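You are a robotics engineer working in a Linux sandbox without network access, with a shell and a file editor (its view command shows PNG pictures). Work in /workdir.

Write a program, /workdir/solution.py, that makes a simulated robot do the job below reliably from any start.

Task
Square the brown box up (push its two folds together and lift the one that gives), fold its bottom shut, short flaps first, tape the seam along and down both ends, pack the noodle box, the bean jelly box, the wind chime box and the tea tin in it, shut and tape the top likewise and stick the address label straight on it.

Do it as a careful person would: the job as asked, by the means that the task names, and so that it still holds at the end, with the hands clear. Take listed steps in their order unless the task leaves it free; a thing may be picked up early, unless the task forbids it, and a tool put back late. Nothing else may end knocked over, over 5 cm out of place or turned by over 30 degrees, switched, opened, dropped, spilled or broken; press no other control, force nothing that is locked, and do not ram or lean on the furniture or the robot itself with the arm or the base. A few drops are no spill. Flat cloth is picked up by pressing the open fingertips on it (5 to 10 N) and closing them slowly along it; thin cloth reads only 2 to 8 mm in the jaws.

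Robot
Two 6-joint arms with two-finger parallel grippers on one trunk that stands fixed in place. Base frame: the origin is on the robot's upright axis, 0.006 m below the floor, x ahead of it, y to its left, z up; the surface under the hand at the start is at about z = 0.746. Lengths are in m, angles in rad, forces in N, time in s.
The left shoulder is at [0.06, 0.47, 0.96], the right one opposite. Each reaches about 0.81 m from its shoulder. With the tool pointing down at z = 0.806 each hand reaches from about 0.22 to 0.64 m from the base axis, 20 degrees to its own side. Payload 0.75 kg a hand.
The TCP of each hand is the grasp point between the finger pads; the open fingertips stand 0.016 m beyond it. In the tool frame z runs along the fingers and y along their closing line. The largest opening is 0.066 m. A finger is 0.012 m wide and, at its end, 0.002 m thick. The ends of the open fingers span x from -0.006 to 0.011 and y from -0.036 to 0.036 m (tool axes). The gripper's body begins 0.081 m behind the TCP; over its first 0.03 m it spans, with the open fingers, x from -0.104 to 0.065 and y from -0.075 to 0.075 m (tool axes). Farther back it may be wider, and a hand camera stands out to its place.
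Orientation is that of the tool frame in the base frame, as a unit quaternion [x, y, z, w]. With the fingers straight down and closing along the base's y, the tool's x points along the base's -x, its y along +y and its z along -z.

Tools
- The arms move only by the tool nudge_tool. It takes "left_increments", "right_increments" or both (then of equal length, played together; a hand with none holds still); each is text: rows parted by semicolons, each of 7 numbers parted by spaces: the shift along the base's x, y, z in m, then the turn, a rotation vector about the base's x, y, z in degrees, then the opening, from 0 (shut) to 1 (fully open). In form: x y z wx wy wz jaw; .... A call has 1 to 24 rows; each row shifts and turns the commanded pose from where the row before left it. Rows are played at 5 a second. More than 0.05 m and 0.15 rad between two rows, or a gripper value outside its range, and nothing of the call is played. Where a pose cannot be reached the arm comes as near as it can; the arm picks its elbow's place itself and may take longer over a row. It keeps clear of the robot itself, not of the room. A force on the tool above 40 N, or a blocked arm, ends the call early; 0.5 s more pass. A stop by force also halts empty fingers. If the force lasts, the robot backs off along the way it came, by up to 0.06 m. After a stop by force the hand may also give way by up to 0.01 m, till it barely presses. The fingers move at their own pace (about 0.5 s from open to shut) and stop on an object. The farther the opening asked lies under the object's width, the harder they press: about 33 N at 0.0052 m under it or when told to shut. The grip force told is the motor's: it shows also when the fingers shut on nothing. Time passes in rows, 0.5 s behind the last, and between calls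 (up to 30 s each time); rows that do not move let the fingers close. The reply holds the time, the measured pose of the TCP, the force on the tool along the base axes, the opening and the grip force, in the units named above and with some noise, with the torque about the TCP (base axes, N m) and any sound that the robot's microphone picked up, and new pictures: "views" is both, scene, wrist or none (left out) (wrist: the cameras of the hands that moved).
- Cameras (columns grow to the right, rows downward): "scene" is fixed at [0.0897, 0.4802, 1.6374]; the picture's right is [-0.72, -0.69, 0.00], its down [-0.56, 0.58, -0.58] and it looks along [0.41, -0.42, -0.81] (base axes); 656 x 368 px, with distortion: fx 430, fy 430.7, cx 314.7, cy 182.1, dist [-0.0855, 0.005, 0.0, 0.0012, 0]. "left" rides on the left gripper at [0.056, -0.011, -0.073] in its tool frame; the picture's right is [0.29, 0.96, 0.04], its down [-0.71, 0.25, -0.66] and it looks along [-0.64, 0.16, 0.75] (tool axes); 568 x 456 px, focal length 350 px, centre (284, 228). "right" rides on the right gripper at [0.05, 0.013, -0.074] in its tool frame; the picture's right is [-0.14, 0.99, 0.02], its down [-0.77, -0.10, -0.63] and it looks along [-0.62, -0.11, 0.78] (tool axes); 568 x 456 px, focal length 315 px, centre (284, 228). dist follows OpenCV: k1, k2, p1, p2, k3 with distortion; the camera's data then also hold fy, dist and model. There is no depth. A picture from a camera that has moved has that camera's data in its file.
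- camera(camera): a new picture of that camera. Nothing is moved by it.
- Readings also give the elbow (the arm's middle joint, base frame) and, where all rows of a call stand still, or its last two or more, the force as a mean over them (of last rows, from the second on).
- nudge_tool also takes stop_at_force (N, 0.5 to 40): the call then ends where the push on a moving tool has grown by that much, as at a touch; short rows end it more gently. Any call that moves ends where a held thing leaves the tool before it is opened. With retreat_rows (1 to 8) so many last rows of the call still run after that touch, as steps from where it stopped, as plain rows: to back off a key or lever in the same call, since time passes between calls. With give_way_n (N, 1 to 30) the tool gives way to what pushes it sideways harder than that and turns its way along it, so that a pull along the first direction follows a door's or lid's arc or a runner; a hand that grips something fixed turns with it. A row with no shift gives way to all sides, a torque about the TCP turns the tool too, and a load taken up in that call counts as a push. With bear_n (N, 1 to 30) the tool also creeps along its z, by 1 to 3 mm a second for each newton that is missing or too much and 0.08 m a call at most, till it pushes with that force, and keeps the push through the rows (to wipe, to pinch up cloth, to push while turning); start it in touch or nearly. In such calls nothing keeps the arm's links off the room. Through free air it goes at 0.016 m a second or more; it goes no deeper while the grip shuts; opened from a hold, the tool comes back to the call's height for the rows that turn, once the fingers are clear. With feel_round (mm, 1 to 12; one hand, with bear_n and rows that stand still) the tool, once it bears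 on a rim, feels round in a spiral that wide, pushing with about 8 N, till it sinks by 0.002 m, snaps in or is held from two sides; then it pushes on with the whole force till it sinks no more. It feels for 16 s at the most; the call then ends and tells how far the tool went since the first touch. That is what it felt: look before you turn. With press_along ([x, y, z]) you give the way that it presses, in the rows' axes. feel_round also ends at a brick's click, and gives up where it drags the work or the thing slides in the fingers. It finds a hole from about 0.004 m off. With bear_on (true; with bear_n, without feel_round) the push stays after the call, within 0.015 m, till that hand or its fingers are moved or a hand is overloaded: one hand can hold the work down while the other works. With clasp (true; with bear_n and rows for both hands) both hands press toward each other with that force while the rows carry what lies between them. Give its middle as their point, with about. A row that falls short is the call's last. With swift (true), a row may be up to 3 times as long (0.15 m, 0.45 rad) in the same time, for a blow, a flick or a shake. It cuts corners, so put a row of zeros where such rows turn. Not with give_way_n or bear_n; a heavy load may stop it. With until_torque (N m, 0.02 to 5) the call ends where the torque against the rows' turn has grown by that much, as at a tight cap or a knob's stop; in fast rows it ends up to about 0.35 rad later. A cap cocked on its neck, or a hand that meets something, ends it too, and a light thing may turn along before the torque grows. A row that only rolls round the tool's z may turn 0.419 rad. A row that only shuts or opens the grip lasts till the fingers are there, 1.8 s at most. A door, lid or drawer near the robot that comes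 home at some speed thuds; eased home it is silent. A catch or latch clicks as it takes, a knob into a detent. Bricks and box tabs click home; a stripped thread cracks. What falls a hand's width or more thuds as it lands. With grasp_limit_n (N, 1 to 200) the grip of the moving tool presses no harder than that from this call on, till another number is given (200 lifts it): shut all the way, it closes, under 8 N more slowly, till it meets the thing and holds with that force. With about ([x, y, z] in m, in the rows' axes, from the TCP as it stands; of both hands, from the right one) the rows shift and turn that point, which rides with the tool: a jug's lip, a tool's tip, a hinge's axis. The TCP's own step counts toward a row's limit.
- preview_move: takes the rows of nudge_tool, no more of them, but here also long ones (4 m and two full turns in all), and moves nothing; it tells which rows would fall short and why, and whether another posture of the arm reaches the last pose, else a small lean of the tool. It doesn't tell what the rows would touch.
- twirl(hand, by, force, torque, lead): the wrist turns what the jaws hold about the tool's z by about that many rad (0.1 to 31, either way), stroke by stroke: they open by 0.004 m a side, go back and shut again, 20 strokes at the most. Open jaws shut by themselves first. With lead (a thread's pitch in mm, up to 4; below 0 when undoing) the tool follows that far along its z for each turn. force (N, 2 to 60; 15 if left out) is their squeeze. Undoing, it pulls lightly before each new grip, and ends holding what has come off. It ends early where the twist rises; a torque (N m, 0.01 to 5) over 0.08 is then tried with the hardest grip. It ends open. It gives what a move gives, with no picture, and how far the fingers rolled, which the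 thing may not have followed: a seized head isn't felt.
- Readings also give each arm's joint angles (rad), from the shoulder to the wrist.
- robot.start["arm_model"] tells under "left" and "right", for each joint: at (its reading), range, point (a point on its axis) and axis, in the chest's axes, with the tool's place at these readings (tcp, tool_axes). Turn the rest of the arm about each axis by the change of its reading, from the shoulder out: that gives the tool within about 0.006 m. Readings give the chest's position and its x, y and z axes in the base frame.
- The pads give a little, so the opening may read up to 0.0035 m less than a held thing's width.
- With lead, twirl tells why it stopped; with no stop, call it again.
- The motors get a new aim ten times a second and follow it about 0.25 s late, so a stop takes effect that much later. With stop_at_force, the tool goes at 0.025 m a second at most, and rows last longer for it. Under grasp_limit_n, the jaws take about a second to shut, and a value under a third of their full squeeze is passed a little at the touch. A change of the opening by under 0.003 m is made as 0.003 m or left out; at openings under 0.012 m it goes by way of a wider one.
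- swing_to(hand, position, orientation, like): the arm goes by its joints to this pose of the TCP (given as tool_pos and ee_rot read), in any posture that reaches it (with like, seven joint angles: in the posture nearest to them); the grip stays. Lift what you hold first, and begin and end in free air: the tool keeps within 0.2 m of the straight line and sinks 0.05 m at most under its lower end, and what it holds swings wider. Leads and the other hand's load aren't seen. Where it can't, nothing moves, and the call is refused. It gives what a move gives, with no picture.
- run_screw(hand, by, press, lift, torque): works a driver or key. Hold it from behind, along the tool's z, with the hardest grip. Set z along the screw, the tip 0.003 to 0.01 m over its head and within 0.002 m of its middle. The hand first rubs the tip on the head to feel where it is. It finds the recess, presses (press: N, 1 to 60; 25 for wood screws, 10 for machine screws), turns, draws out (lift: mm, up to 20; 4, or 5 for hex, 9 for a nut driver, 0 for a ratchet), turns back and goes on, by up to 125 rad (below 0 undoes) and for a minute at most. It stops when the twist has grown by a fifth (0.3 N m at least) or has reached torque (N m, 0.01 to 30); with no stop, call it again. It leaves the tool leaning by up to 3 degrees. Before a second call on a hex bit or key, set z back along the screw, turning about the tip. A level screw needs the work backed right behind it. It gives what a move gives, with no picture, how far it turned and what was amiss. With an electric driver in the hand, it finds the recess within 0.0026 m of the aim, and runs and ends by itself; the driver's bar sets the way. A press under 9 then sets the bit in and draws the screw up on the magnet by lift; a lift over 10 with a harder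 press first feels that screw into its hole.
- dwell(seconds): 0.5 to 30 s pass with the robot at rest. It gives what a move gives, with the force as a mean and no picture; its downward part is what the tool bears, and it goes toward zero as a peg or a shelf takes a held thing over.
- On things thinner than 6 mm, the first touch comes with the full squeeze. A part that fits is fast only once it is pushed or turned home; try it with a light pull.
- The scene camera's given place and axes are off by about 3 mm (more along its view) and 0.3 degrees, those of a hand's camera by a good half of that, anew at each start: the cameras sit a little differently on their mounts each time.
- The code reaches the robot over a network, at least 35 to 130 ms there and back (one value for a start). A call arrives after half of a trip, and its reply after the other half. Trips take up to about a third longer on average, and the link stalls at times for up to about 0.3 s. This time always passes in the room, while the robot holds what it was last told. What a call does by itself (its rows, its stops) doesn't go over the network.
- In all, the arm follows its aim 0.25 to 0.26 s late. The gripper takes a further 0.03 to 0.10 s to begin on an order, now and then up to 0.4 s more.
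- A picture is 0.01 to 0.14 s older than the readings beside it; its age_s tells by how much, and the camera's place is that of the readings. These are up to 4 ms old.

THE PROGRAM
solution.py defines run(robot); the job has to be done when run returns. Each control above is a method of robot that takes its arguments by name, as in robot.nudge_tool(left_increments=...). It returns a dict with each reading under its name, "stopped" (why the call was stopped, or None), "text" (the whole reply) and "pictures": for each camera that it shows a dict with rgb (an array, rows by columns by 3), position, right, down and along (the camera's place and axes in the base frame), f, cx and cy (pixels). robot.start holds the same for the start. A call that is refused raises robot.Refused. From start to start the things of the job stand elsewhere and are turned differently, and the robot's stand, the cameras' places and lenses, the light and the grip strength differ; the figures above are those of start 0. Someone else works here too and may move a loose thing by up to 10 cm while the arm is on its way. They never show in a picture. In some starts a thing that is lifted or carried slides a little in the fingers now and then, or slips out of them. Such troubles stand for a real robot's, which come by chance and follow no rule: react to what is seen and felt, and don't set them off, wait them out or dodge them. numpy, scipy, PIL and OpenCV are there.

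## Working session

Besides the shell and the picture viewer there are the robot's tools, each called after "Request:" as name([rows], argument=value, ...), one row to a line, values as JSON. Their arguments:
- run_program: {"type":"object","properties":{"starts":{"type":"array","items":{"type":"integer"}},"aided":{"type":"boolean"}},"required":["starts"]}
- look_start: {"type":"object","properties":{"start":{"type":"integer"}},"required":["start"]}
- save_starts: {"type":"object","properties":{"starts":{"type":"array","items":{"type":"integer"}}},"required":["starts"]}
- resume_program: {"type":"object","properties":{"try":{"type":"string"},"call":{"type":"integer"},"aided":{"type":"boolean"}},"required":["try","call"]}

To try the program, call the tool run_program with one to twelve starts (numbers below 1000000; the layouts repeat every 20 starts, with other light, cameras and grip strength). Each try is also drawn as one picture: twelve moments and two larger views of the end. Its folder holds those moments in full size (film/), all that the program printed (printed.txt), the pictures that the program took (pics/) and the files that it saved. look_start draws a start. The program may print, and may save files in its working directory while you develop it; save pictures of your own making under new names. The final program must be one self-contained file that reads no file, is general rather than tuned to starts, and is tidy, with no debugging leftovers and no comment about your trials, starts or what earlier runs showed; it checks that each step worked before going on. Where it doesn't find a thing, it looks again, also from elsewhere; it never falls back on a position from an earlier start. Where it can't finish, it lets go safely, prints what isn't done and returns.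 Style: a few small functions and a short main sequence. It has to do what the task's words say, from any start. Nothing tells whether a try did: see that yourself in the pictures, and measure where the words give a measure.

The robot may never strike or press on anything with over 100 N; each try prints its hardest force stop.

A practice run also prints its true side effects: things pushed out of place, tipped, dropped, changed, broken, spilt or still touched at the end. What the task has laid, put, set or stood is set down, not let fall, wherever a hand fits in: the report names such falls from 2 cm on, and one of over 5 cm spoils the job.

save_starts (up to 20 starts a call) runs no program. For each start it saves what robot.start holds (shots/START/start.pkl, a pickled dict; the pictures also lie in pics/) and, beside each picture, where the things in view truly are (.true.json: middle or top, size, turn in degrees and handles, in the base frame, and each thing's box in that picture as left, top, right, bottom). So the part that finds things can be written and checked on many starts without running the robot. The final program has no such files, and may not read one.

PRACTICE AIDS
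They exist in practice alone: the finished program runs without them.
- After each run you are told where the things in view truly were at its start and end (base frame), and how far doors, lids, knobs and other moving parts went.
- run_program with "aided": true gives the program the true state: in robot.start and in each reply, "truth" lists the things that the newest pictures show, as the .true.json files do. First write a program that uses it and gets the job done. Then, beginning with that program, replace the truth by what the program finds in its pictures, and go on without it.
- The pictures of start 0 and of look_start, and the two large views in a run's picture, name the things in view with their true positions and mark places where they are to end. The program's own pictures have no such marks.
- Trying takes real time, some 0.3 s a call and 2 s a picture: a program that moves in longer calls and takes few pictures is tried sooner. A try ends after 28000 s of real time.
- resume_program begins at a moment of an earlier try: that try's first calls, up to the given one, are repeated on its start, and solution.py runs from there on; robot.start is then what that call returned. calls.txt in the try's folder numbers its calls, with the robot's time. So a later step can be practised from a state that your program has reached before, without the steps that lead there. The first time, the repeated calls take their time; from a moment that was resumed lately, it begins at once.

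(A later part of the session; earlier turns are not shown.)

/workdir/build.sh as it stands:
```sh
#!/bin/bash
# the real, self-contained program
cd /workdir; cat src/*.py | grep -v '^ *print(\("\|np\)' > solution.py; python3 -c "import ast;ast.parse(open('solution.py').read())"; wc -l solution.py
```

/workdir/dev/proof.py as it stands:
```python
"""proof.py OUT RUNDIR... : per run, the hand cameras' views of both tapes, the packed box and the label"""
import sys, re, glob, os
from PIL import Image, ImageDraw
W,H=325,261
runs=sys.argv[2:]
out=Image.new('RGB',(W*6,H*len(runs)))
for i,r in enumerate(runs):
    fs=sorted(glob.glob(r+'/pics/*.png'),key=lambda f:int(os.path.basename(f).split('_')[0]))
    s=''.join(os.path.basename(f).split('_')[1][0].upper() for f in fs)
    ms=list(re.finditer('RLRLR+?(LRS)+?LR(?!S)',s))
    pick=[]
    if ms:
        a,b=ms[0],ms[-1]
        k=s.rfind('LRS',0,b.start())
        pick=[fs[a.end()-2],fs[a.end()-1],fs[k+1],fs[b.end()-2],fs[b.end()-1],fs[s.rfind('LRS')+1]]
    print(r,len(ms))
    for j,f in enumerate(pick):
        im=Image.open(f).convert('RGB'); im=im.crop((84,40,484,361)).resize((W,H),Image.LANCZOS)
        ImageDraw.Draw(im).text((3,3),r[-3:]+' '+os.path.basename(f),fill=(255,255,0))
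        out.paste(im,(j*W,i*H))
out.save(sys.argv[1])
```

```bash
cd /workdir && ./build.sh && cp -r src old/src_201 && diff solution.py old/solution_193.py
```

```text
2361 solution.py
903d902
<     run_in = 0  # from how far along the fingers come down, so as not to catch on a part that stands beside the hold
971c970
< GUN = Kind("tape gun", either(RED, ORANGE), yaws=range(0, 360, 6), spins=(180, 0), force=200, weight=4.7, run_in=-0.012,
---
> GUN = Kind("tape gun", either(RED, ORANGE), yaws=range(0, 360, 6), spins=(180, 0), force=200, weight=4.7,
1312c1311
<     bench.go(arm, raised(grasp(hold_on(seen, spin, along + kind.run_in), pitch, roll), 0.032), speed=0.05)
---
>     bench.go(arm, raised(T, 0.032), speed=0.05)
```

Request:
run_program(starts=[502,514,507,512,505])

```text
start 502: the program ran to its end; ended at 1487 s after 754 calls; force stops 0; side effects: none; picture: runs/201_start502/film.png
truly, at the start (base frame, m): brown box middle [0.487, -0.015, 0.735], turned -111.0 degrees; noodle box middle [0.429, 0.162, 0.75], turned -95.0 degrees; brown box inside top [0.446, 0.001, 0.817], turned -111.0 degrees; bean jelly box middle [0.382, 0.294, 0.749], turned 29.0 degrees; wind chime box middle [0.638, 0.335, 0.762], turned 141.0 degrees; tea tin middle [0.292, -0.268, 0.768], turned -104.0 degrees; address label middle [0.606, 0.189, 0.808], turned -100.0 degrees; brown box left bottom flap middle [0.418, 0.049, 0.742], turned to 0.0 degrees (shut 90.0, open 0.0); brown box front bottom flap middle [0.402, 0.017, 0.735], turned to 0.0 degrees (shut 90.0, open 0.0); brown box back bottom flap middle [0.345, -0.132, 0.745], turned to 0.0 degrees (shut 90.0, open 0.0); brown box left wall middle [0.5, 0.018, 0.742], turned to 2.0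 degrees (shut 90.0, open 0.0); label feeder middle [0.631, 0.185, 0.771], turned -100.0 degrees; brown box back wall middle [0.431, -0.164, 0.745], turned to 178.0 degrees (shut 90.0, open 0.0); brown box left top flap middle [0.581, -0.013, 0.742], turned to 0.0 degrees (shut 90.0, open 0.0); brown box back top flap middle [0.516, -0.197, 0.745], turned to 0.0 degrees (shut 90.0, open 0.0); brown box front top flap middle [0.573, -0.047, 0.735], turned to 0.0 degrees (shut 90.0, open 0.0)
truly, at the end (base frame, m): brown box middle [0.475, 0.041, 0.786], turned -36.0 degrees; address label middle [0.406, -0.051, 0.838], turned -127.0 degrees; red tape gun middle [0.508, -0.442, 0.762], turned -29.0 degrees; magazine bundle middle [0.577, 0.485, 0.751], turned -97.0 degrees; recycling crate middle [0.545, -0.662, 0.766], turned -97.0 degrees
truly, parts that move: brown box left bottom flap turns from 90 (shut) to 0 (open) degrees: 0 at the start, 0 to 147.7 on the way, 89.7 at the end; brown box front bottom flap turns from 90 (shut) to 0 (open) degrees: 0 at the start, -0.7 to 90.3 on the way, 90 at the end; brown box back bottom flap turns from 90 (shut) to 0 (open) degrees: 0 at the start, 0 to 90.3 on the way, 90.1 at the end; brown box left wall turns from 90 (shut) to 0 (open) degrees: 2 at the start, 2 to 135 on the way, 92.2 at the end; brown box back wall turns from 90 (shut) to 0 (open) degrees: 178 at the start, 45 to 178 on the way, 87.8 at the end; brown box left top flap turns from 90 (shut) to 0 (open) degrees: 0 at the start, -65.2 to 99.2 on the way, 89.9 at the end; brown box back top flap turns from 90 (shut) to 0 (open) degrees: 0 at the start, -85.7 to 90.4 on the way, 90.2 at the end; brown box front top flap turns from 90 (shut) to 0 (open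) degrees: 0 at the start, -90.5 to 90.3 on the way, 90.2 at the end

start 514: the program ran to its end; ended at 1507 s after 785 calls; force stops 0; side effects: none; picture: runs/201_start514/film.png
truly, at the start (base frame, m): brown box middle [0.49, 0.052, 0.737], turned -87.0 degrees; noodle box middle [0.544, 0.285, 0.751], turned 17.0 degrees; brown box inside top [0.445, 0.049, 0.818], turned -87.0 degrees; bean jelly box middle [0.428, 0.285, 0.75], turned -62.0 degrees; wind chime box middle [0.629, 0.416, 0.761], turned 140.0 degrees; tea tin middle [0.455, -0.286, 0.768], turned -91.0 degrees; address label middle [0.674, 0.254, 0.81], turned -100.0 degrees; brown box back bottom flap middle [0.408, -0.113, 0.746], turned to 0.0 degrees (shut 90.0, open 0.0); brown box right bottom flap middle [0.413, -0.148, 0.739], turned to -0.0 degrees (shut 90.0, open 0.0); brown box front bottom flap middle [0.399, 0.047, 0.737], turned to 0.0 degrees (shut 90.0, open 0.0); brown box left bottom flap middle [0.4, 0.082, 0.743], turned to 0.0 degrees (shut 90.0, open 0.0); brown box back wall middle [0.499, -0.108, 0.746], turned to 178.0 degrees (shut 90.0, open 0.0); brown box left wall middle [0.488, 0.087, 0.743], turned to 2.0 degrees (shut 90.0, open 0.0); magazine bundle middle [0.555, 0.552, 0.751], turned -82.0 degrees; brown box back top flap middle [0.59, -0.103, 0.746], turned to 0.0 degrees (shut 90.0, open 0.0); brown box front top flap middle [0.581, 0.057, 0.737], turned to 0.0 degrees (shut 90.0, open 0.0)
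truly, at the end (base frame, m): brown box middle [0.514, 0.04, 0.787], turned -37.0 degrees; address label middle [0.444, -0.047, 0.84], turned -126.0 degrees; magazine bundle middle [0.555, 0.552, 0.751], turned -82.0 degrees
truly, parts that move: brown box back bottom flap turns from 90 (shut) to 0 (open) degrees: 0 at the start, 0 to 90.3 on the way, 90 at the end; brown box right bottom flap turns from 90 (shut) to 0 (open) degrees: -0 at the start, -0 to 147.9 on the way, 89.7 at the end; brown box front bottom flap turns from 90 (shut) to 0 (open) degrees: 0 at the start, -0.7 to 90.3 on the way, 90 at the end; brown box left bottom flap turns from 90 (shut) to 0 (open) degrees: 0 at the start, 0 to 148 on the way, 89.7 at the end; brown box back wall turns from 90 (shut) to 0 (open) degrees: 178 at the start, 45 to 178 on the way, 87.8 at the end; brown box left wall turns from 90 (shut) to 0 (open) degrees: 2 at the start, 2 to 135 on the way, 92.2 at the end; brown box back top flap turns from 90 (shut) to 0 (open) degrees: 0 at the start, -89.3 to 90.5 on the way, 90.2 at the end; brown box front top flap turns from 90 (shut) to 0 (open) degrees: 0 at the start, -90.4 to 90.3 on the way, 90.2 at the end

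start 507: the program ran to its end; ended at 1307 s after 652 calls; force stops 0; side effects: none; picture: runs/201_start507/film.png
truly, at the start (base frame, m): brown box middle [0.408, 0.0, 0.734], turned -92.0 degrees; noodle box middle [0.359, 0.19, 0.747], turned -71.0 degrees; brown box inside top [0.363, 0.002, 0.815], turned -92.0 degrees; bean jelly box middle [0.491, 0.348, 0.746], turned 104.0 degrees; wind chime box middle [0.297, 0.438, 0.758], turned -158.0 degrees; tea tin middle [0.269, -0.338, 0.766], turned -99.0 degrees; address label middle [0.567, 0.223, 0.807], turned -92.0 degrees; brown box front bottom flap middle [0.317, 0.003, 0.734], turned to 0.0 degrees (shut 90.0, open 0.0); brown box left bottom flap middle [0.322, 0.038, 0.74], turned to 0.0 degrees (shut 90.0, open 0.0); brown box left wall middle [0.409, 0.035, 0.74], turned to 2.0 degrees (shut 90.0, open 0.0); brown box back bottom flap middle [0.31, -0.156, 0.743], turned to 0.0 degrees (shut 90.0, open 0.0); brown box back wall middle [0.401, -0.16, 0.743], turned to 178.0 degrees (shut 90.0, open 0.0); brown box front top flap middle [0.499, -0.004, 0.734], turned to 0.0 degrees (shut 90.0, open 0.0); brown box left top flap middle [0.497, 0.031, 0.74], turned to 0.0 degrees (shut 90.0, open 0.0); brown box back top flap middle [0.493, -0.164, 0.743], turned to 0.0 degrees (shut 90.0, open 0.0); label feeder middle [0.593, 0.222, 0.769], turned -92.0 degrees
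truly, at the end (base frame, m): brown box middle [0.472, 0.035, 0.784], turned -37.0 degrees; address label middle [0.4, -0.054, 0.837], turned -127.0 degrees; red tape gun middle [0.436, -0.429, 0.761], turned -18.0 degrees; magazine bundle middle [0.509, 0.488, 0.75], turned -93.0 degrees
truly, parts that move: brown box front bottom flap turns from 90 (shut) to 0 (open) degrees: 0 at the start, 0 to 90.3 on the way, 90 at the end; brown box left bottom flap turns from 90 (shut) to 0 (open) degrees: 0 at the start, 0 to 148.1 on the way, 89.7 at the end; brown box left wall turns from 90 (shut) to 0 (open) degrees: 2 at the start, 2 to 135 on the way, 92.1 at the end; brown box back bottom flap turns from 90 (shut) to 0 (open) degrees: 0 at the start, 0 to 90.3 on the way, 90 at the end; brown box back wall turns from 90 (shut) to 0 (open) degrees: 178 at the start, 45 to 178 on the way, 87.9 at the end; brown box front top flap turns from 90 (shut) to 0 (open) degrees: 0 at the start, -88.7 to 90.3 on the way, 90.2 at the end; brown box left top flap turns from 90 (shut) to 0 (open) degrees: 0 at the start, -64 to 102.5 on the way, 89.9 at the end; brown box back top flap turns from 90 (shut) to 0 (open) degrees: 0 at the start, -86 to 90.5 on the way, 90.2 at the end

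start 512: the program ran to its end; ended at 1472 s after 762 calls; force stops 0; side effects: none; picture: runs/201_start512/film.png
truly, at the start (base frame, m): brown box middle [0.446, -0.034, 0.744], turned -77.0 degrees; noodle box middle [0.437, 0.189, 0.758], turned 100.0 degrees; brown box inside top [0.403, -0.044, 0.826], turned -77.0 degrees; bean jelly box middle [0.64, 0.262, 0.757], turned 151.0 degrees; wind chime box middle [0.527, 0.284, 0.768], turned 172.0 degrees; tea tin middle [0.294, -0.281, 0.777], turned -68.0 degrees; address label middle [0.639, 0.099, 0.818], turned -77.0 degrees; brown box left bottom flap middle [0.353, -0.019, 0.751], turned to 0.0 degrees (shut 90.0, open 0.0); brown box front bottom flap middle [0.357, -0.054, 0.744], turned to 0.0 degrees (shut 90.0, open 0.0); brown box back bottom flap middle [0.392, -0.21, 0.754], turned to 0.0 degrees (shut 90.0, open 0.0); brown box left wall middle [0.438, 0.0, 0.751], turned to 2.0 degrees (shut 90.0, open 0.0); brown box right bottom flap middle [0.403, -0.244, 0.747], turned to -0.0 degrees (shut 90.0, open 0.0); brown box back wall middle [0.481, -0.19, 0.754], turned to 178.0 degrees (shut 90.0, open 0.0); brown box right wall middle [0.489, -0.225, 0.747], turned to 2.0 degrees (shut 90.0, open 0.0); brown box left top flap middle [0.524, 0.019, 0.751], turned to 0.0 degrees (shut 90.0, open 0.0); brown box front top flap middle [0.535, -0.014, 0.744], turned to 0.0 degrees (shut 90.0, open 0.0)
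truly, at the end (base frame, m): brown box middle [0.461, -0.05, 0.795], turned -34.0 degrees; address label middle [0.396, -0.141, 0.847], turned -125.0 degrees; red tape gun middle [0.516, -0.439, 0.771], turned 35.0 degrees; brown box back top flap middle [0.387, -0.148, 0.845], turned to 90.2 degrees (shut 90.0, open 0.0); brown box back wall middle [0.364, -0.182, 0.795], turned to 87.9 degrees (shut 90.0, open 0.0)
truly, parts that move: brown box left bottom flap turns from 90 (shut) to 0 (open) degrees: 0 at the start, 0 to 147.9 on the way, 89.7 at the end; brown box front bottom flap turns from 90 (shut) to 0 (open) degrees: 0 at the start, -0.4 to 90.3 on the way, 90 at the end; brown box back bottom flap turns from 90 (shut) to 0 (open) degrees: 0 at the start, 0 to 90.3 on the way, 90 at the end; brown box left wall turns from 90 (shut) to 0 (open) degrees: 2 at the start, 2 to 135 on the way, 92.1 at the end; brown box right bottom flap turns from 90 (shut) to 0 (open) degrees: -0 at the start, -0 to 147.9 on the way, 89.7 at the end; brown box back wall turns from 90 (shut) to 0 (open) degrees: 178 at the start, 45 to 178 on the way, 87.9 at the end; brown box right wall turns from 90 (shut) to 0 (open) degrees: 2 at the start, 2 to 135 on the way, 92.1 at the end; brown box left top flap turns from 90 (shut) to 0 (open) degrees: 0 at the start, -64.3 to 100.5 on the way, 89.9 at the end

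start 505: the program ran to its end; ended at 1408 s after 702 calls; force stops 0; side effects: none; picture: runs/201_start505/film.png
truly, at the start (base frame, m): brown box middle [0.371, -0.024, 0.744], turned -70.0 degrees; noodle box middle [0.351, 0.157, 0.758], turned -80.0 degrees; brown box inside top [0.329, -0.039, 0.826], turned -70.0 degrees; bean jelly box middle [0.438, 0.3, 0.757], turned 160.0 degrees; wind chime box middle [0.318, 0.316, 0.769], turned -117.0 degrees; tea tin middle [0.279, -0.338, 0.778], turned -95.0 degrees; address label middle [0.564, 0.249, 0.818], turned -120.0 degrees; brown box front bottom flap middle [0.285, -0.055, 0.744], turned to 0.0 degrees (shut 90.0, open 0.0); brown box left wall middle [0.359, 0.009, 0.751], turned to 2.0 degrees (shut 90.0, open 0.0); brown box left bottom flap middle [0.277, -0.021, 0.751], turned to 0.0 degrees (shut 90.0, open 0.0); brown box back wall middle [0.426, -0.174, 0.754], turned to 178.0 degrees (shut 90.0, open 0.0); brown box back bottom flap middle [0.34, -0.205, 0.754], turned to 0.0 degrees (shut 90.0, open 0.0); brown box front top flap middle [0.457, 0.007, 0.744], turned to 0.0 degrees (shut 90.0, open 0.0); brown box left top flap middle [0.441, 0.039, 0.751], turned to 0.0 degrees (shut 90.0, open 0.0); brown box right bottom flap middle [0.356, -0.237, 0.747], turned to -0.0 degrees (shut 90.0, open 0.0); brown box back top flap middle [0.512, -0.143, 0.754], turned to 0.0 degrees (shut 90.0, open 0.0)
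truly, at the end (base frame, m): brown box middle [0.472, 0.035, 0.795], turned -37.0 degrees; address label middle [0.4, -0.052, 0.847], turned -127.0 degrees; magazine bundle middle [0.516, 0.488, 0.76], turned -93.0 degrees; red tape gun middle [0.503, -0.372, 0.771], turned 49.0 degrees; recycling crate middle [0.552, -0.658, 0.777], turned -93.0 degrees
truly, parts that move: brown box front bottom flap turns from 90 (shut) to 0 (open) degrees: 0 at the start, -1.1 to 90.3 on the way, 90 at the end; brown box left wall turns from 90 (shut) to 0 (open) degrees: 2 at the start, 2 to 135 on the way, 92.1 at the end; brown box left bottom flap turns from 90 (shut) to 0 (open) degrees: 0 at the start, 0 to 149.5 on the way, 89.7 at the end; brown box back wall turns from 90 (shut) to 0 (open) degrees: 178 at the start, 45 to 178 on the way, 87.9 at the end; brown box back bottom flap turns from 90 (shut) to 0 (open) degrees: 0 at the start, -0.1 to 90.3 on the way, 90 at the end; brown box front top flap turns from 90 (shut) to 0 (open) degrees: 0 at the start, -87.9 to 90.3 on the way, 90.2 at the end; brown box left top flap turns from 90 (shut) to 0 (open) degrees: 0 at the start, -64.8 to 100.8 on the way, 89.9 at the end; brown box right bottom flap turns from 90 (shut) to 0 (open) degrees: -0 at the start, -0 to 140.1 on the way, 89.7 at the end
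```

```bash
cd /workdir && wc -c runs/201_*/printed.txt | tail -1; python3 dev/proof.py tmp/proof201.png runs/201_start*; for d in runs/201_*; do echo $d $(grep swing_to $d/calls.txt | awk '{printf "%s ",$1}'); done
```

```text
0 total
runs/201_start502 2
runs/201_start505 2
runs/201_start507 2
runs/201_start512 2
runs/201_start514 2
runs/201_start502 1 2
runs/201_start505 1 2 159 160
runs/201_start507 1 2
runs/201_start512 1 2 624 743
runs/201_start514 1 2 214 215
```

View /workdir/tmp/proof201.png

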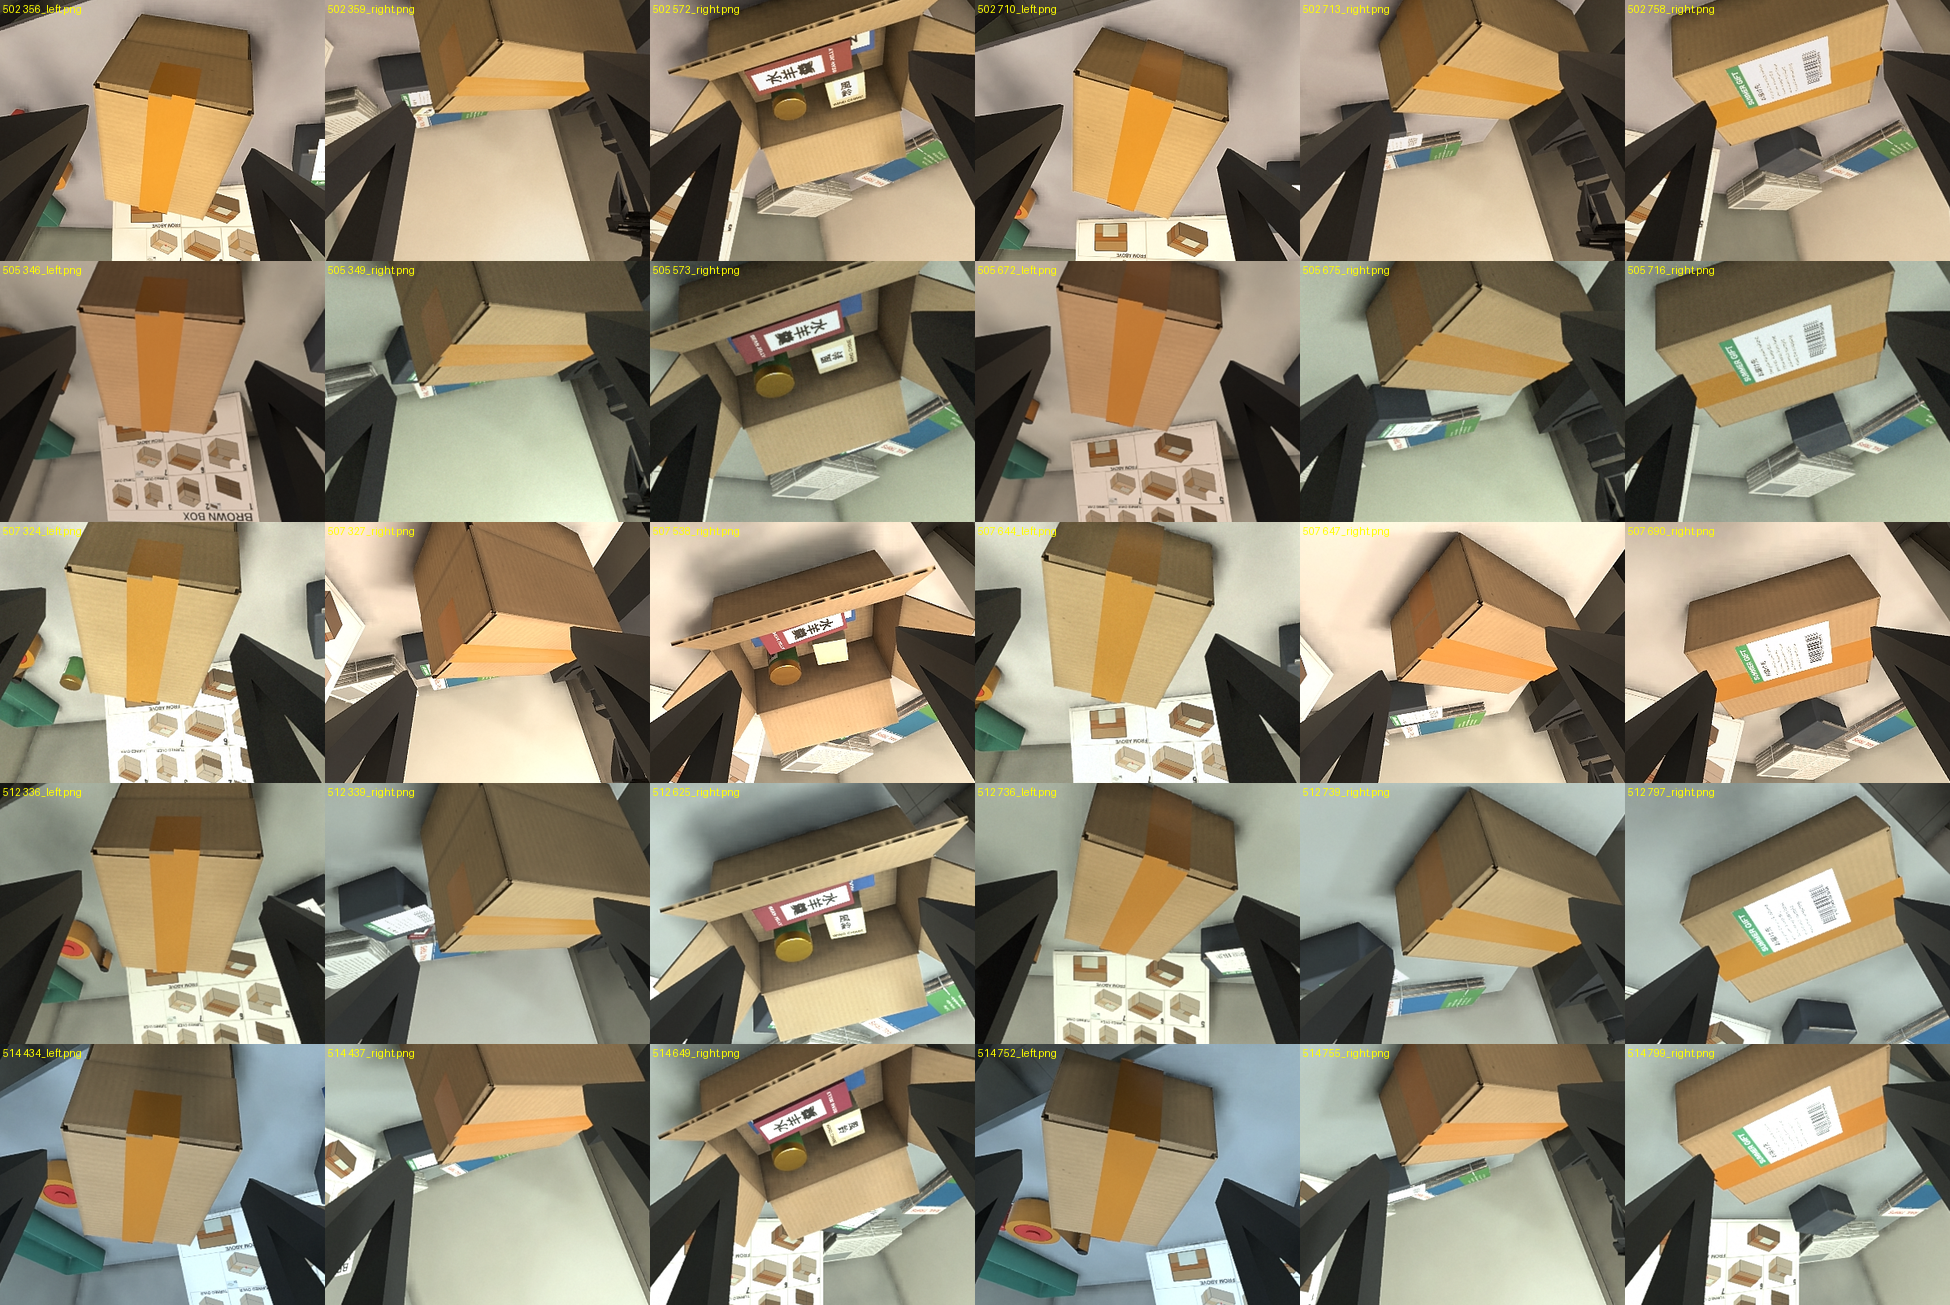

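Request:
run_program(starts=[501,503,508,511,517,519])

```text
start 501: the program ran to its end; ended at 1446 s after 734 calls; force stops 0; side effects: none; picture: runs/202_start501/film.png
truly, at the start (base frame, m): brown box middle [0.499, 0.057, 0.747], turned -86.0 degrees; noodle box middle [0.493, 0.346, 0.76], turned 167.0 degrees; brown box inside top [0.454, 0.054, 0.828], turned -86.0 degrees; bean jelly box middle [0.432, 0.219, 0.759], turned -113.0 degrees; wind chime box middle [0.355, 0.475, 0.771], turned -110.0 degrees; tea tin middle [0.43, -0.266, 0.778], turned -92.0 degrees; address label middle [0.63, 0.298, 0.82], turned -86.0 degrees; brown box back bottom flap middle [0.42, -0.109, 0.756], turned to 0.0 degrees (shut 90.0, open 0.0); brown box front bottom flap middle [0.407, 0.05, 0.747], turned to 0.0 degrees (shut 90.0, open 0.0); brown box left bottom flap middle [0.409, 0.086, 0.753], turned to 0.0 degrees (shut 90.0, open 0.0); brown box back wall middle [0.511, -0.102, 0.756], turned to 178.0 degrees (shut 90.0, open 0.0); brown box left wall middle [0.496, 0.092, 0.753], turned to 2.0 degrees (shut 90.0, open 0.0); brown box right wall middle [0.514, -0.137, 0.749], turned to 2.0 degrees (shut 90.0, open 0.0); brown box back top flap middle [0.602, -0.095, 0.756], turned to 0.0 degrees (shut 90.0, open 0.0); brown box front top flap middle [0.59, 0.064, 0.747], turned to 0.0 degrees (shut 90.0, open 0.0); brown box left top flap middle [0.583, 0.099, 0.753], turned to 0.0 degrees (shut 90.0, open 0.0)
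truly, at the end (base frame, m): brown box middle [0.494, 0.03, 0.797], turned -37.0 degrees; address label middle [0.423, -0.059, 0.85], turned -127.0 degrees; magazine bundle middle [0.526, 0.564, 0.763], turned -86.0 degrees; red tape gun middle [0.552, -0.365, 0.774], turned 48.0 degrees
truly, parts that move: brown box back bottom flap turns from 90 (shut) to 0 (open) degrees: 0 at the start, 0 to 90.3 on the way, 90 at the end; brown box front bottom flap turns from 90 (shut) to 0 (open) degrees: 0 at the start, 0 to 90.3 on the way, 90 at the end; brown box left bottom flap turns from 90 (shut) to 0 (open) degrees: 0 at the start, 0 to 147.3 on the way, 89.7 at the end; brown box back wall turns from 90 (shut) to 0 (open) degrees: 178 at the start, 45 to 178 on the way, 87.9 at the end; brown box left wall turns from 90 (shut) to 0 (open) degrees: 2 at the start, 2 to 135 on the way, 92.1 at the end; brown box right wall turns from 90 (shut) to 0 (open) degrees: 2 at the start, 2 to 135 on the way, 92.1 at the end; brown box back top flap turns from 90 (shut) to 0 (open) degrees: 0 at the start, -86.4 to 90.5 on the way, 90.2 at the end; brown box front top flap turns from 90 (shut) to 0 (open) degrees: 0 at the start, -89.4 to 90.3 on the way, 90.2 at the end

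start 503: the program ran to its end; ended at 1652 s after 795 calls; force stops 0; side effects: none; picture: runs/202_start503/film.png
truly, at the start (base frame, m): brown box middle [0.461, -0.035, 0.74], turned -94.0 degrees; noodle box middle [0.464, 0.127, 0.755], turned -101.0 degrees; brown box inside top [0.417, -0.031, 0.822], turned -94.0 degrees; bean jelly box middle [0.457, 0.249, 0.754], turned 164.0 degrees; wind chime box middle [0.372, -0.341, 0.767], turned -85.0 degrees; tea tin middle [0.586, 0.295, 0.772], turned -113.0 degrees; address label middle [0.639, 0.154, 0.814], turned -107.0 degrees; brown box back bottom flap middle [0.358, -0.187, 0.75], turned to 0.0 degrees (shut 90.0, open 0.0); brown box back wall middle [0.449, -0.194, 0.75], turned to 178.0 degrees (shut 90.0, open 0.0); brown box right wall middle [0.446, -0.229, 0.743], turned to 2.0 degrees (shut 90.0, open 0.0); brown box front bottom flap middle [0.37, -0.028, 0.74], turned to 0.0 degrees (shut 90.0, open 0.0); brown box back top flap middle [0.54, -0.201, 0.75], turned to 0.0 degrees (shut 90.0, open 0.0); brown box right top flap middle [0.534, -0.236, 0.743], turned to -0.0 degrees (shut 90.0, open 0.0); brown box left bottom flap middle [0.377, 0.007, 0.747], turned to 0.0 degrees (shut 90.0, open 0.0); brown box left wall middle [0.464, 0.0, 0.747], turned to 2.0 degrees (shut 90.0, open 0.0); brown box front top flap middle [0.552, -0.042, 0.74], turned to 0.0 degrees (shut 90.0, open 0.0)
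truly, at the end (base frame, m): brown box middle [0.487, 0.038, 0.791], turned -39.0 degrees; address label middle [0.416, -0.048, 0.844], turned -129.0 degrees
truly, parts that move: brown box back bottom flap turns from 90 (shut) to 0 (open) degrees: 0 at the start, 0 to 90.3 on the way, 90 at the end; brown box back wall turns from 90 (shut) to 0 (open) degrees: 178 at the start, 45 to 178 on the way, 87.8 at the end; brown box right wall turns from 90 (shut) to 0 (open) degrees: 2 at the start, 2 to 135 on the way, 92.2 at the end; brown box front bottom flap turns from 90 (shut) to 0 (open) degrees: 0 at the start, -0.3 to 90.3 on the way, 90 at the end; brown box back top flap turns from 90 (shut) to 0 (open) degrees: 0 at the start, -89.8 to 90.5 on the way, 90.2 at the end; brown box right top flap turns from 90 (shut) to 0 (open) degrees: -0 at the start, -65.7 to 104.3 on the way, 89.9 at the end; brown box left bottom flap turns from 90 (shut) to 0 (open) degrees: 0 at the start, 0 to 147.8 on the way, 89.7 at the end; brown box left wall turns from 90 (shut) to 0 (open) degrees: 2 at the start, 2 to 135 on the way, 92.2 at the end

start 508: the program ran to its end; ended at 1517 s after 786 calls; force stops 0; side effects: none; picture: runs/202_start508/film.png
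truly, at the start (base frame, m): brown box middle [0.462, 0.032, 0.743], turned -98.0 degrees; noodle box middle [0.468, 0.23, 0.758], turned -99.0 degrees; brown box inside top [0.418, 0.038, 0.825], turned -98.0 degrees; bean jelly box middle [0.416, 0.362, 0.757], turned -86.0 degrees; wind chime box middle [0.558, 0.336, 0.769], turned -15.0 degrees; tea tin middle [0.514, -0.303, 0.775], turned -113.0 degrees; address label middle [0.653, 0.292, 0.816], turned -93.0 degrees; brown box back bottom flap middle [0.35, -0.114, 0.752], turned to 0.0 degrees (shut 90.0, open 0.0); brown box back wall middle [0.44, -0.127, 0.752], turned to 178.0 degrees (shut 90.0, open 0.0); brown box right wall middle [0.435, -0.162, 0.746], turned to 2.0 degrees (shut 90.0, open 0.0); brown box front bottom flap middle [0.372, 0.044, 0.743], turned to 0.0 degrees (shut 90.0, open 0.0); brown box left bottom flap middle [0.381, 0.079, 0.75], turned to 0.0 degrees (shut 90.0, open 0.0); brown box back top flap middle [0.53, -0.14, 0.752], turned to 0.0 degrees (shut 90.0, open 0.0); brown box left wall middle [0.467, 0.066, 0.75], turned to 2.0 degrees (shut 90.0, open 0.0); brown box front top flap middle [0.553, 0.019, 0.743], turned to 0.0 degrees (shut 90.0, open 0.0); brown box left top flap middle [0.554, 0.054, 0.75], turned to 0.0 degrees (shut 90.0, open 0.0)
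truly, at the end (base frame, m): brown box middle [0.491, 0.04, 0.794], turned -36.0 degrees; address label middle [0.424, -0.048, 0.846], turned -127.0 degrees; magazine bundle middle [0.576, 0.551, 0.758], turned -91.0 degrees
truly, parts that move: brown box back bottom flap turns from 90 (shut) to 0 (open) degrees: 0 at the start, -0.1 to 90.3 on the way, 90 at the end; brown box back wall turns from 90 (shut) to 0 (open) degrees: 178 at the start, 45 to 178 on the way, 87.9 at the end; brown box right wall turns from 90 (shut) to 0 (open) degrees: 2 at the start, 2 to 135 on the way, 92.1 at the end; brown box front bottom flap turns from 90 (shut) to 0 (open) degrees: 0 at the start, -1 to 90.3 on the way, 90 at the end; brown box left bottom flap turns from 90 (shut) to 0 (open) degrees: 0 at the start, 0 to 148.2 on the way, 89.7 at the end; brown box back top flap turns from 90 (shut) to 0 (open) degrees: 0 at the start, -86.4 to 90.4 on the way, 90.2 at the end; brown box left wall turns from 90 (shut) to 0 (open) degrees: 2 at the start, 2 to 135 on the way, 92.1 at the end; brown box front top flap turns from 90 (shut) to 0 (open) degrees: 0 at the start, -90.1 to 90.3 on the way, 90.2 at the end

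start 511: the program ran to its end; ended at 1440 s after 755 calls; force stops 0; side effects: none; picture: runs/202_start511/film.png
truly, at the start (base frame, m): brown box middle [0.446, 0.055, 0.735], turned -97.0 degrees; noodle box middle [0.396, 0.216, 0.749], turned 85.0 degrees; brown box inside top [0.402, 0.06, 0.817], turned -97.0 degrees; bean jelly box middle [0.309, 0.321, 0.748], turned -92.0 degrees; wind chime box middle [0.358, 0.428, 0.759], turned 89.0 degrees; tea tin middle [0.348, -0.247, 0.768], turned -67.0 degrees; address label middle [0.504, 0.391, 0.808], turned -95.0 degrees; brown box back bottom flap middle [0.337, -0.093, 0.744], turned to 0.0 degrees (shut 90.0, open 0.0); brown box back wall middle [0.427, -0.104, 0.744], turned to 178.0 degrees (shut 90.0, open 0.0); label feeder middle [0.53, 0.388, 0.771], turned -95.0 degrees; brown box front bottom flap middle [0.356, 0.066, 0.735], turned to 0.0 degrees (shut 90.0, open 0.0); brown box left bottom flap middle [0.363, 0.1, 0.742], turned to 0.0 degrees (shut 90.0, open 0.0); brown box back top flap middle [0.518, -0.115, 0.744], turned to 0.0 degrees (shut 90.0, open 0.0); brown box left wall middle [0.45, 0.09, 0.742], turned to 2.0 degrees (shut 90.0, open 0.0); brown box front top flap middle [0.537, 0.044, 0.735], turned to 0.0 degrees (shut 90.0, open 0.0); brown box left top flap middle [0.537, 0.08, 0.742], turned to 0.0 degrees (shut 90.0, open 0.0)
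truly, at the end (base frame, m): brown box middle [0.466, 0.036, 0.785], turned -38.0 degrees; address label middle [0.394, -0.052, 0.838], turned -128.0 degrees; magazine bundle middle [0.453, 0.572, 0.752], turned -84.0 degrees; label feeder middle [0.53, 0.388, 0.771], turned -95.0 degrees; red tape gun middle [0.545, -0.344, 0.762], turned 55.0 degrees
truly, parts that move: brown box back bottom flap turns from 90 (shut) to 0 (open) degrees: 0 at the start, 0 to 90.3 on the way, 90 at the end; brown box back wall turns from 90 (shut) to 0 (open) degrees: 178 at the start, 45 to 178 on the way, 87.9 at the end; brown box front bottom flap turns from 90 (shut) to 0 (open) degrees: 0 at the start, -0.1 to 90.3 on the way, 90 at the end; brown box left bottom flap turns from 90 (shut) to 0 (open) degrees: 0 at the start, 0 to 147.5 on the way, 89.7 at the end; brown box back top flap turns from 90 (shut) to 0 (open) degrees: 0 at the start, -86.9 to 90.5 on the way, 90.2 at the end; brown box left wall turns from 90 (shut) to 0 (open) degrees: 2 at the start, 2 to 135 on the way, 92.1 at the end; brown box front top flap turns from 90 (shut) to 0 (open) degrees: 0 at the start, -89.8 to 90.3 on the way, 90.2 at the end; brown box left top flap turns from 90 (shut) to 0 (open) degrees: 0 at the start, -64.9 to 101.3 on the way, 89.9 at the end

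start 517: the program ran to its end; ended at 1430 s after 706 calls; force stops 0; side effects: none; picture: runs/202_start517/film.png
truly, at the start (base frame, m): brown box middle [0.391, 0.125, 0.749], turned -82.0 degrees; noodle box middle [0.587, 0.335, 0.764], turned -83.0 degrees; brown box inside top [0.346, 0.119, 0.831], turned -82.0 degrees; bean jelly box middle [0.644, 0.081, 0.763], turned 93.0 degrees; wind chime box middle [0.384, 0.363, 0.775], turned -61.0 degrees; tea tin middle [0.397, -0.217, 0.781], turned 1.0 degrees; address label middle [0.623, 0.207, 0.823], turned -97.0 degrees; brown box back bottom flap middle [0.322, -0.046, 0.759], turned to 0.0 degrees (shut 90.0, open 0.0); brown box back wall middle [0.412, -0.034, 0.759], turned to 178.0 degrees (shut 90.0, open 0.0); brown box front bottom flap middle [0.3, 0.112, 0.749], turned to 0.0 degrees (shut 90.0, open 0.0); brown box left bottom flap middle [0.299, 0.148, 0.756], turned to 0.0 degrees (shut 90.0, open 0.0); brown box left wall middle [0.386, 0.159, 0.756], turned to 2.0 degrees (shut 90.0, open 0.0); brown box back top flap middle [0.503, -0.021, 0.759], turned to 0.0 degrees (shut 90.0, open 0.0); brown box left top flap middle [0.473, 0.171, 0.756], turned to 0.0 degrees (shut 90.0, open 0.0); brown box front top flap middle [0.481, 0.137, 0.749], turned to 0.0 degrees (shut 90.0, open 0.0); label feeder middle [0.649, 0.204, 0.785], turned -97.0 degrees
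truly, at the end (base frame, m): brown box middle [0.47, 0.034, 0.8], turned -38.0 degrees; address label middle [0.398, -0.054, 0.853], turned -129.0 degrees; red tape gun middle [0.552, -0.456, 0.777], turned 27.0 degrees; magazine bundle middle [0.609, 0.471, 0.764], turned -89.0 degrees
truly, parts that move: brown box back bottom flap turns from 90 (shut) to 0 (open) degrees: 0 at the start, -1.5 to 90.3 on the way, 90 at the end; brown box back wall turns from 90 (shut) to 0 (open) degrees: 178 at the start, 45 to 178 on the way, 87.9 at the end; brown box front bottom flap turns from 90 (shut) to 0 (open) degrees: 0 at the start, -1.6 to 90.3 on the way, 90 at the end; brown box left bottom flap turns from 90 (shut) to 0 (open) degrees: 0 at the start, 0 to 148 on the way, 89.7 at the end; brown box left wall turns from 90 (shut) to 0 (open) degrees: 2 at the start, 2 to 135 on the way, 92.1 at the end; brown box back top flap turns from 90 (shut) to 0 (open) degrees: 0 at the start, -87.7 to 90.5 on the way, 90.2 at the end; brown box left top flap turns from 90 (shut) to 0 (open) degrees: 0 at the start, -64.3 to 104.2 on the way, 89.9 at the end; brown box front top flap turns from 90 (shut) to 0 (open) degrees: 0 at the start, -88.7 to 90.3 on the way, 90.2 at the end

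start 519: the program ran to its end; ended at 1303 s after 640 calls; force stops 0; side effects: none; picture: runs/202_start519/film.png
truly, at the start (base frame, m): brown box middle [0.409, 0.058, 0.737], turned -84.0 degrees; noodle box middle [0.474, 0.418, 0.751], turned 100.0 degrees; brown box inside top [0.365, 0.054, 0.819], turned -84.0 degrees; bean jelly box middle [0.222, 0.46, 0.75], turned -173.0 degrees; wind chime box middle [0.298, 0.264, 0.762], turned -18.0 degrees; tea tin middle [0.319, -0.286, 0.77], turned -88.0 degrees; address label middle [0.536, 0.302, 0.81], turned -84.0 degrees; brown box back bottom flap middle [0.334, -0.11, 0.746], turned to 0.0 degrees (shut 90.0, open 0.0); brown box back wall middle [0.425, -0.101, 0.746], turned to 178.0 degrees (shut 90.0, open 0.0); brown box front bottom flap middle [0.318, 0.049, 0.737], turned to 0.0 degrees (shut 90.0, open 0.0); brown box left bottom flap middle [0.319, 0.085, 0.744], turned to 0.0 degrees (shut 90.0, open 0.0); brown box left wall middle [0.406, 0.093, 0.744], turned to 2.0 degrees (shut 90.0, open 0.0); brown box right wall middle [0.428, -0.136, 0.74], turned to 2.0 degrees (shut 90.0, open 0.0); brown box back top flap middle [0.516, -0.092, 0.746], turned to 0.0 degrees (shut 90.0, open 0.0); brown box front top flap middle [0.5, 0.067, 0.737], turned to 0.0 degrees (shut 90.0, open 0.0); brown box left top flap middle [0.493, 0.102, 0.744], turned to 0.0 degrees (shut 90.0, open 0.0)
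truly, at the end (base frame, m): brown box middle [0.462, 0.041, 0.787], turned -37.0 degrees; address label middle [0.389, -0.053, 0.84], turned -126.0 degrees; magazine bundle middle [0.426, 0.566, 0.752], turned 96.0 degrees; red tape gun middle [0.496, -0.357, 0.764], turned 28.0 degrees
truly, parts that move: brown box back bottom flap turns from 90 (shut) to 0 (open) degrees: 0 at the start, -0.2 to 90.3 on the way, 90 at the end; brown box back wall turns from 90 (shut) to 0 (open) degrees: 178 at the start, 45 to 178 on the way, 88 at the end; brown box front bottom flap turns from 90 (shut) to 0 (open) degrees: 0 at the start, -0.7 to 90.3 on the way, 90 at the end; brown box left bottom flap turns from 90 (shut) to 0 (open) degrees: 0 at the start, 0 to 147.5 on the way, 89.7 at the end; brown box left wall turns from 90 (shut) to 0 (open) degrees: 2 at the start, 2 to 135 on the way, 92 at the end; brown box right wall turns from 90 (shut) to 0 (open) degrees: 2 at the start, 2 to 135 on the way, 92 at the end; brown box back top flap turns from 90 (shut) to 0 (open) degrees: 0 at the start, -87.9 to 90.5 on the way, 90.2 at the end; brown box front top flap turns from 90 (shut) to 0 (open) degrees: 0 at the start, -90.8 to 90.3 on the way, 90.2 at the end
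```

```bash
cd /workdir; wc -c runs/202_*/printed.txt | tail -1; python3 dev/proof.py tmp/proof202.png runs/202_start*; for d in runs/202_*; do echo $d $(grep swing_to $d/calls.txt | awk '{printf "%s ",$1}'); done
```

```text
0 total
runs/202_start501 2
runs/202_start503 2
runs/202_start508 2
runs/202_start511 2
runs/202_start517 2
runs/202_start519 2
runs/202_start501 1 2
runs/202_start503 1 2 179 180 556 572
runs/202_start508 1 2 135 136
runs/202_start511 1 2 179 180
runs/202_start517 1 2
runs/202_start519 1 2 133 134 303
```

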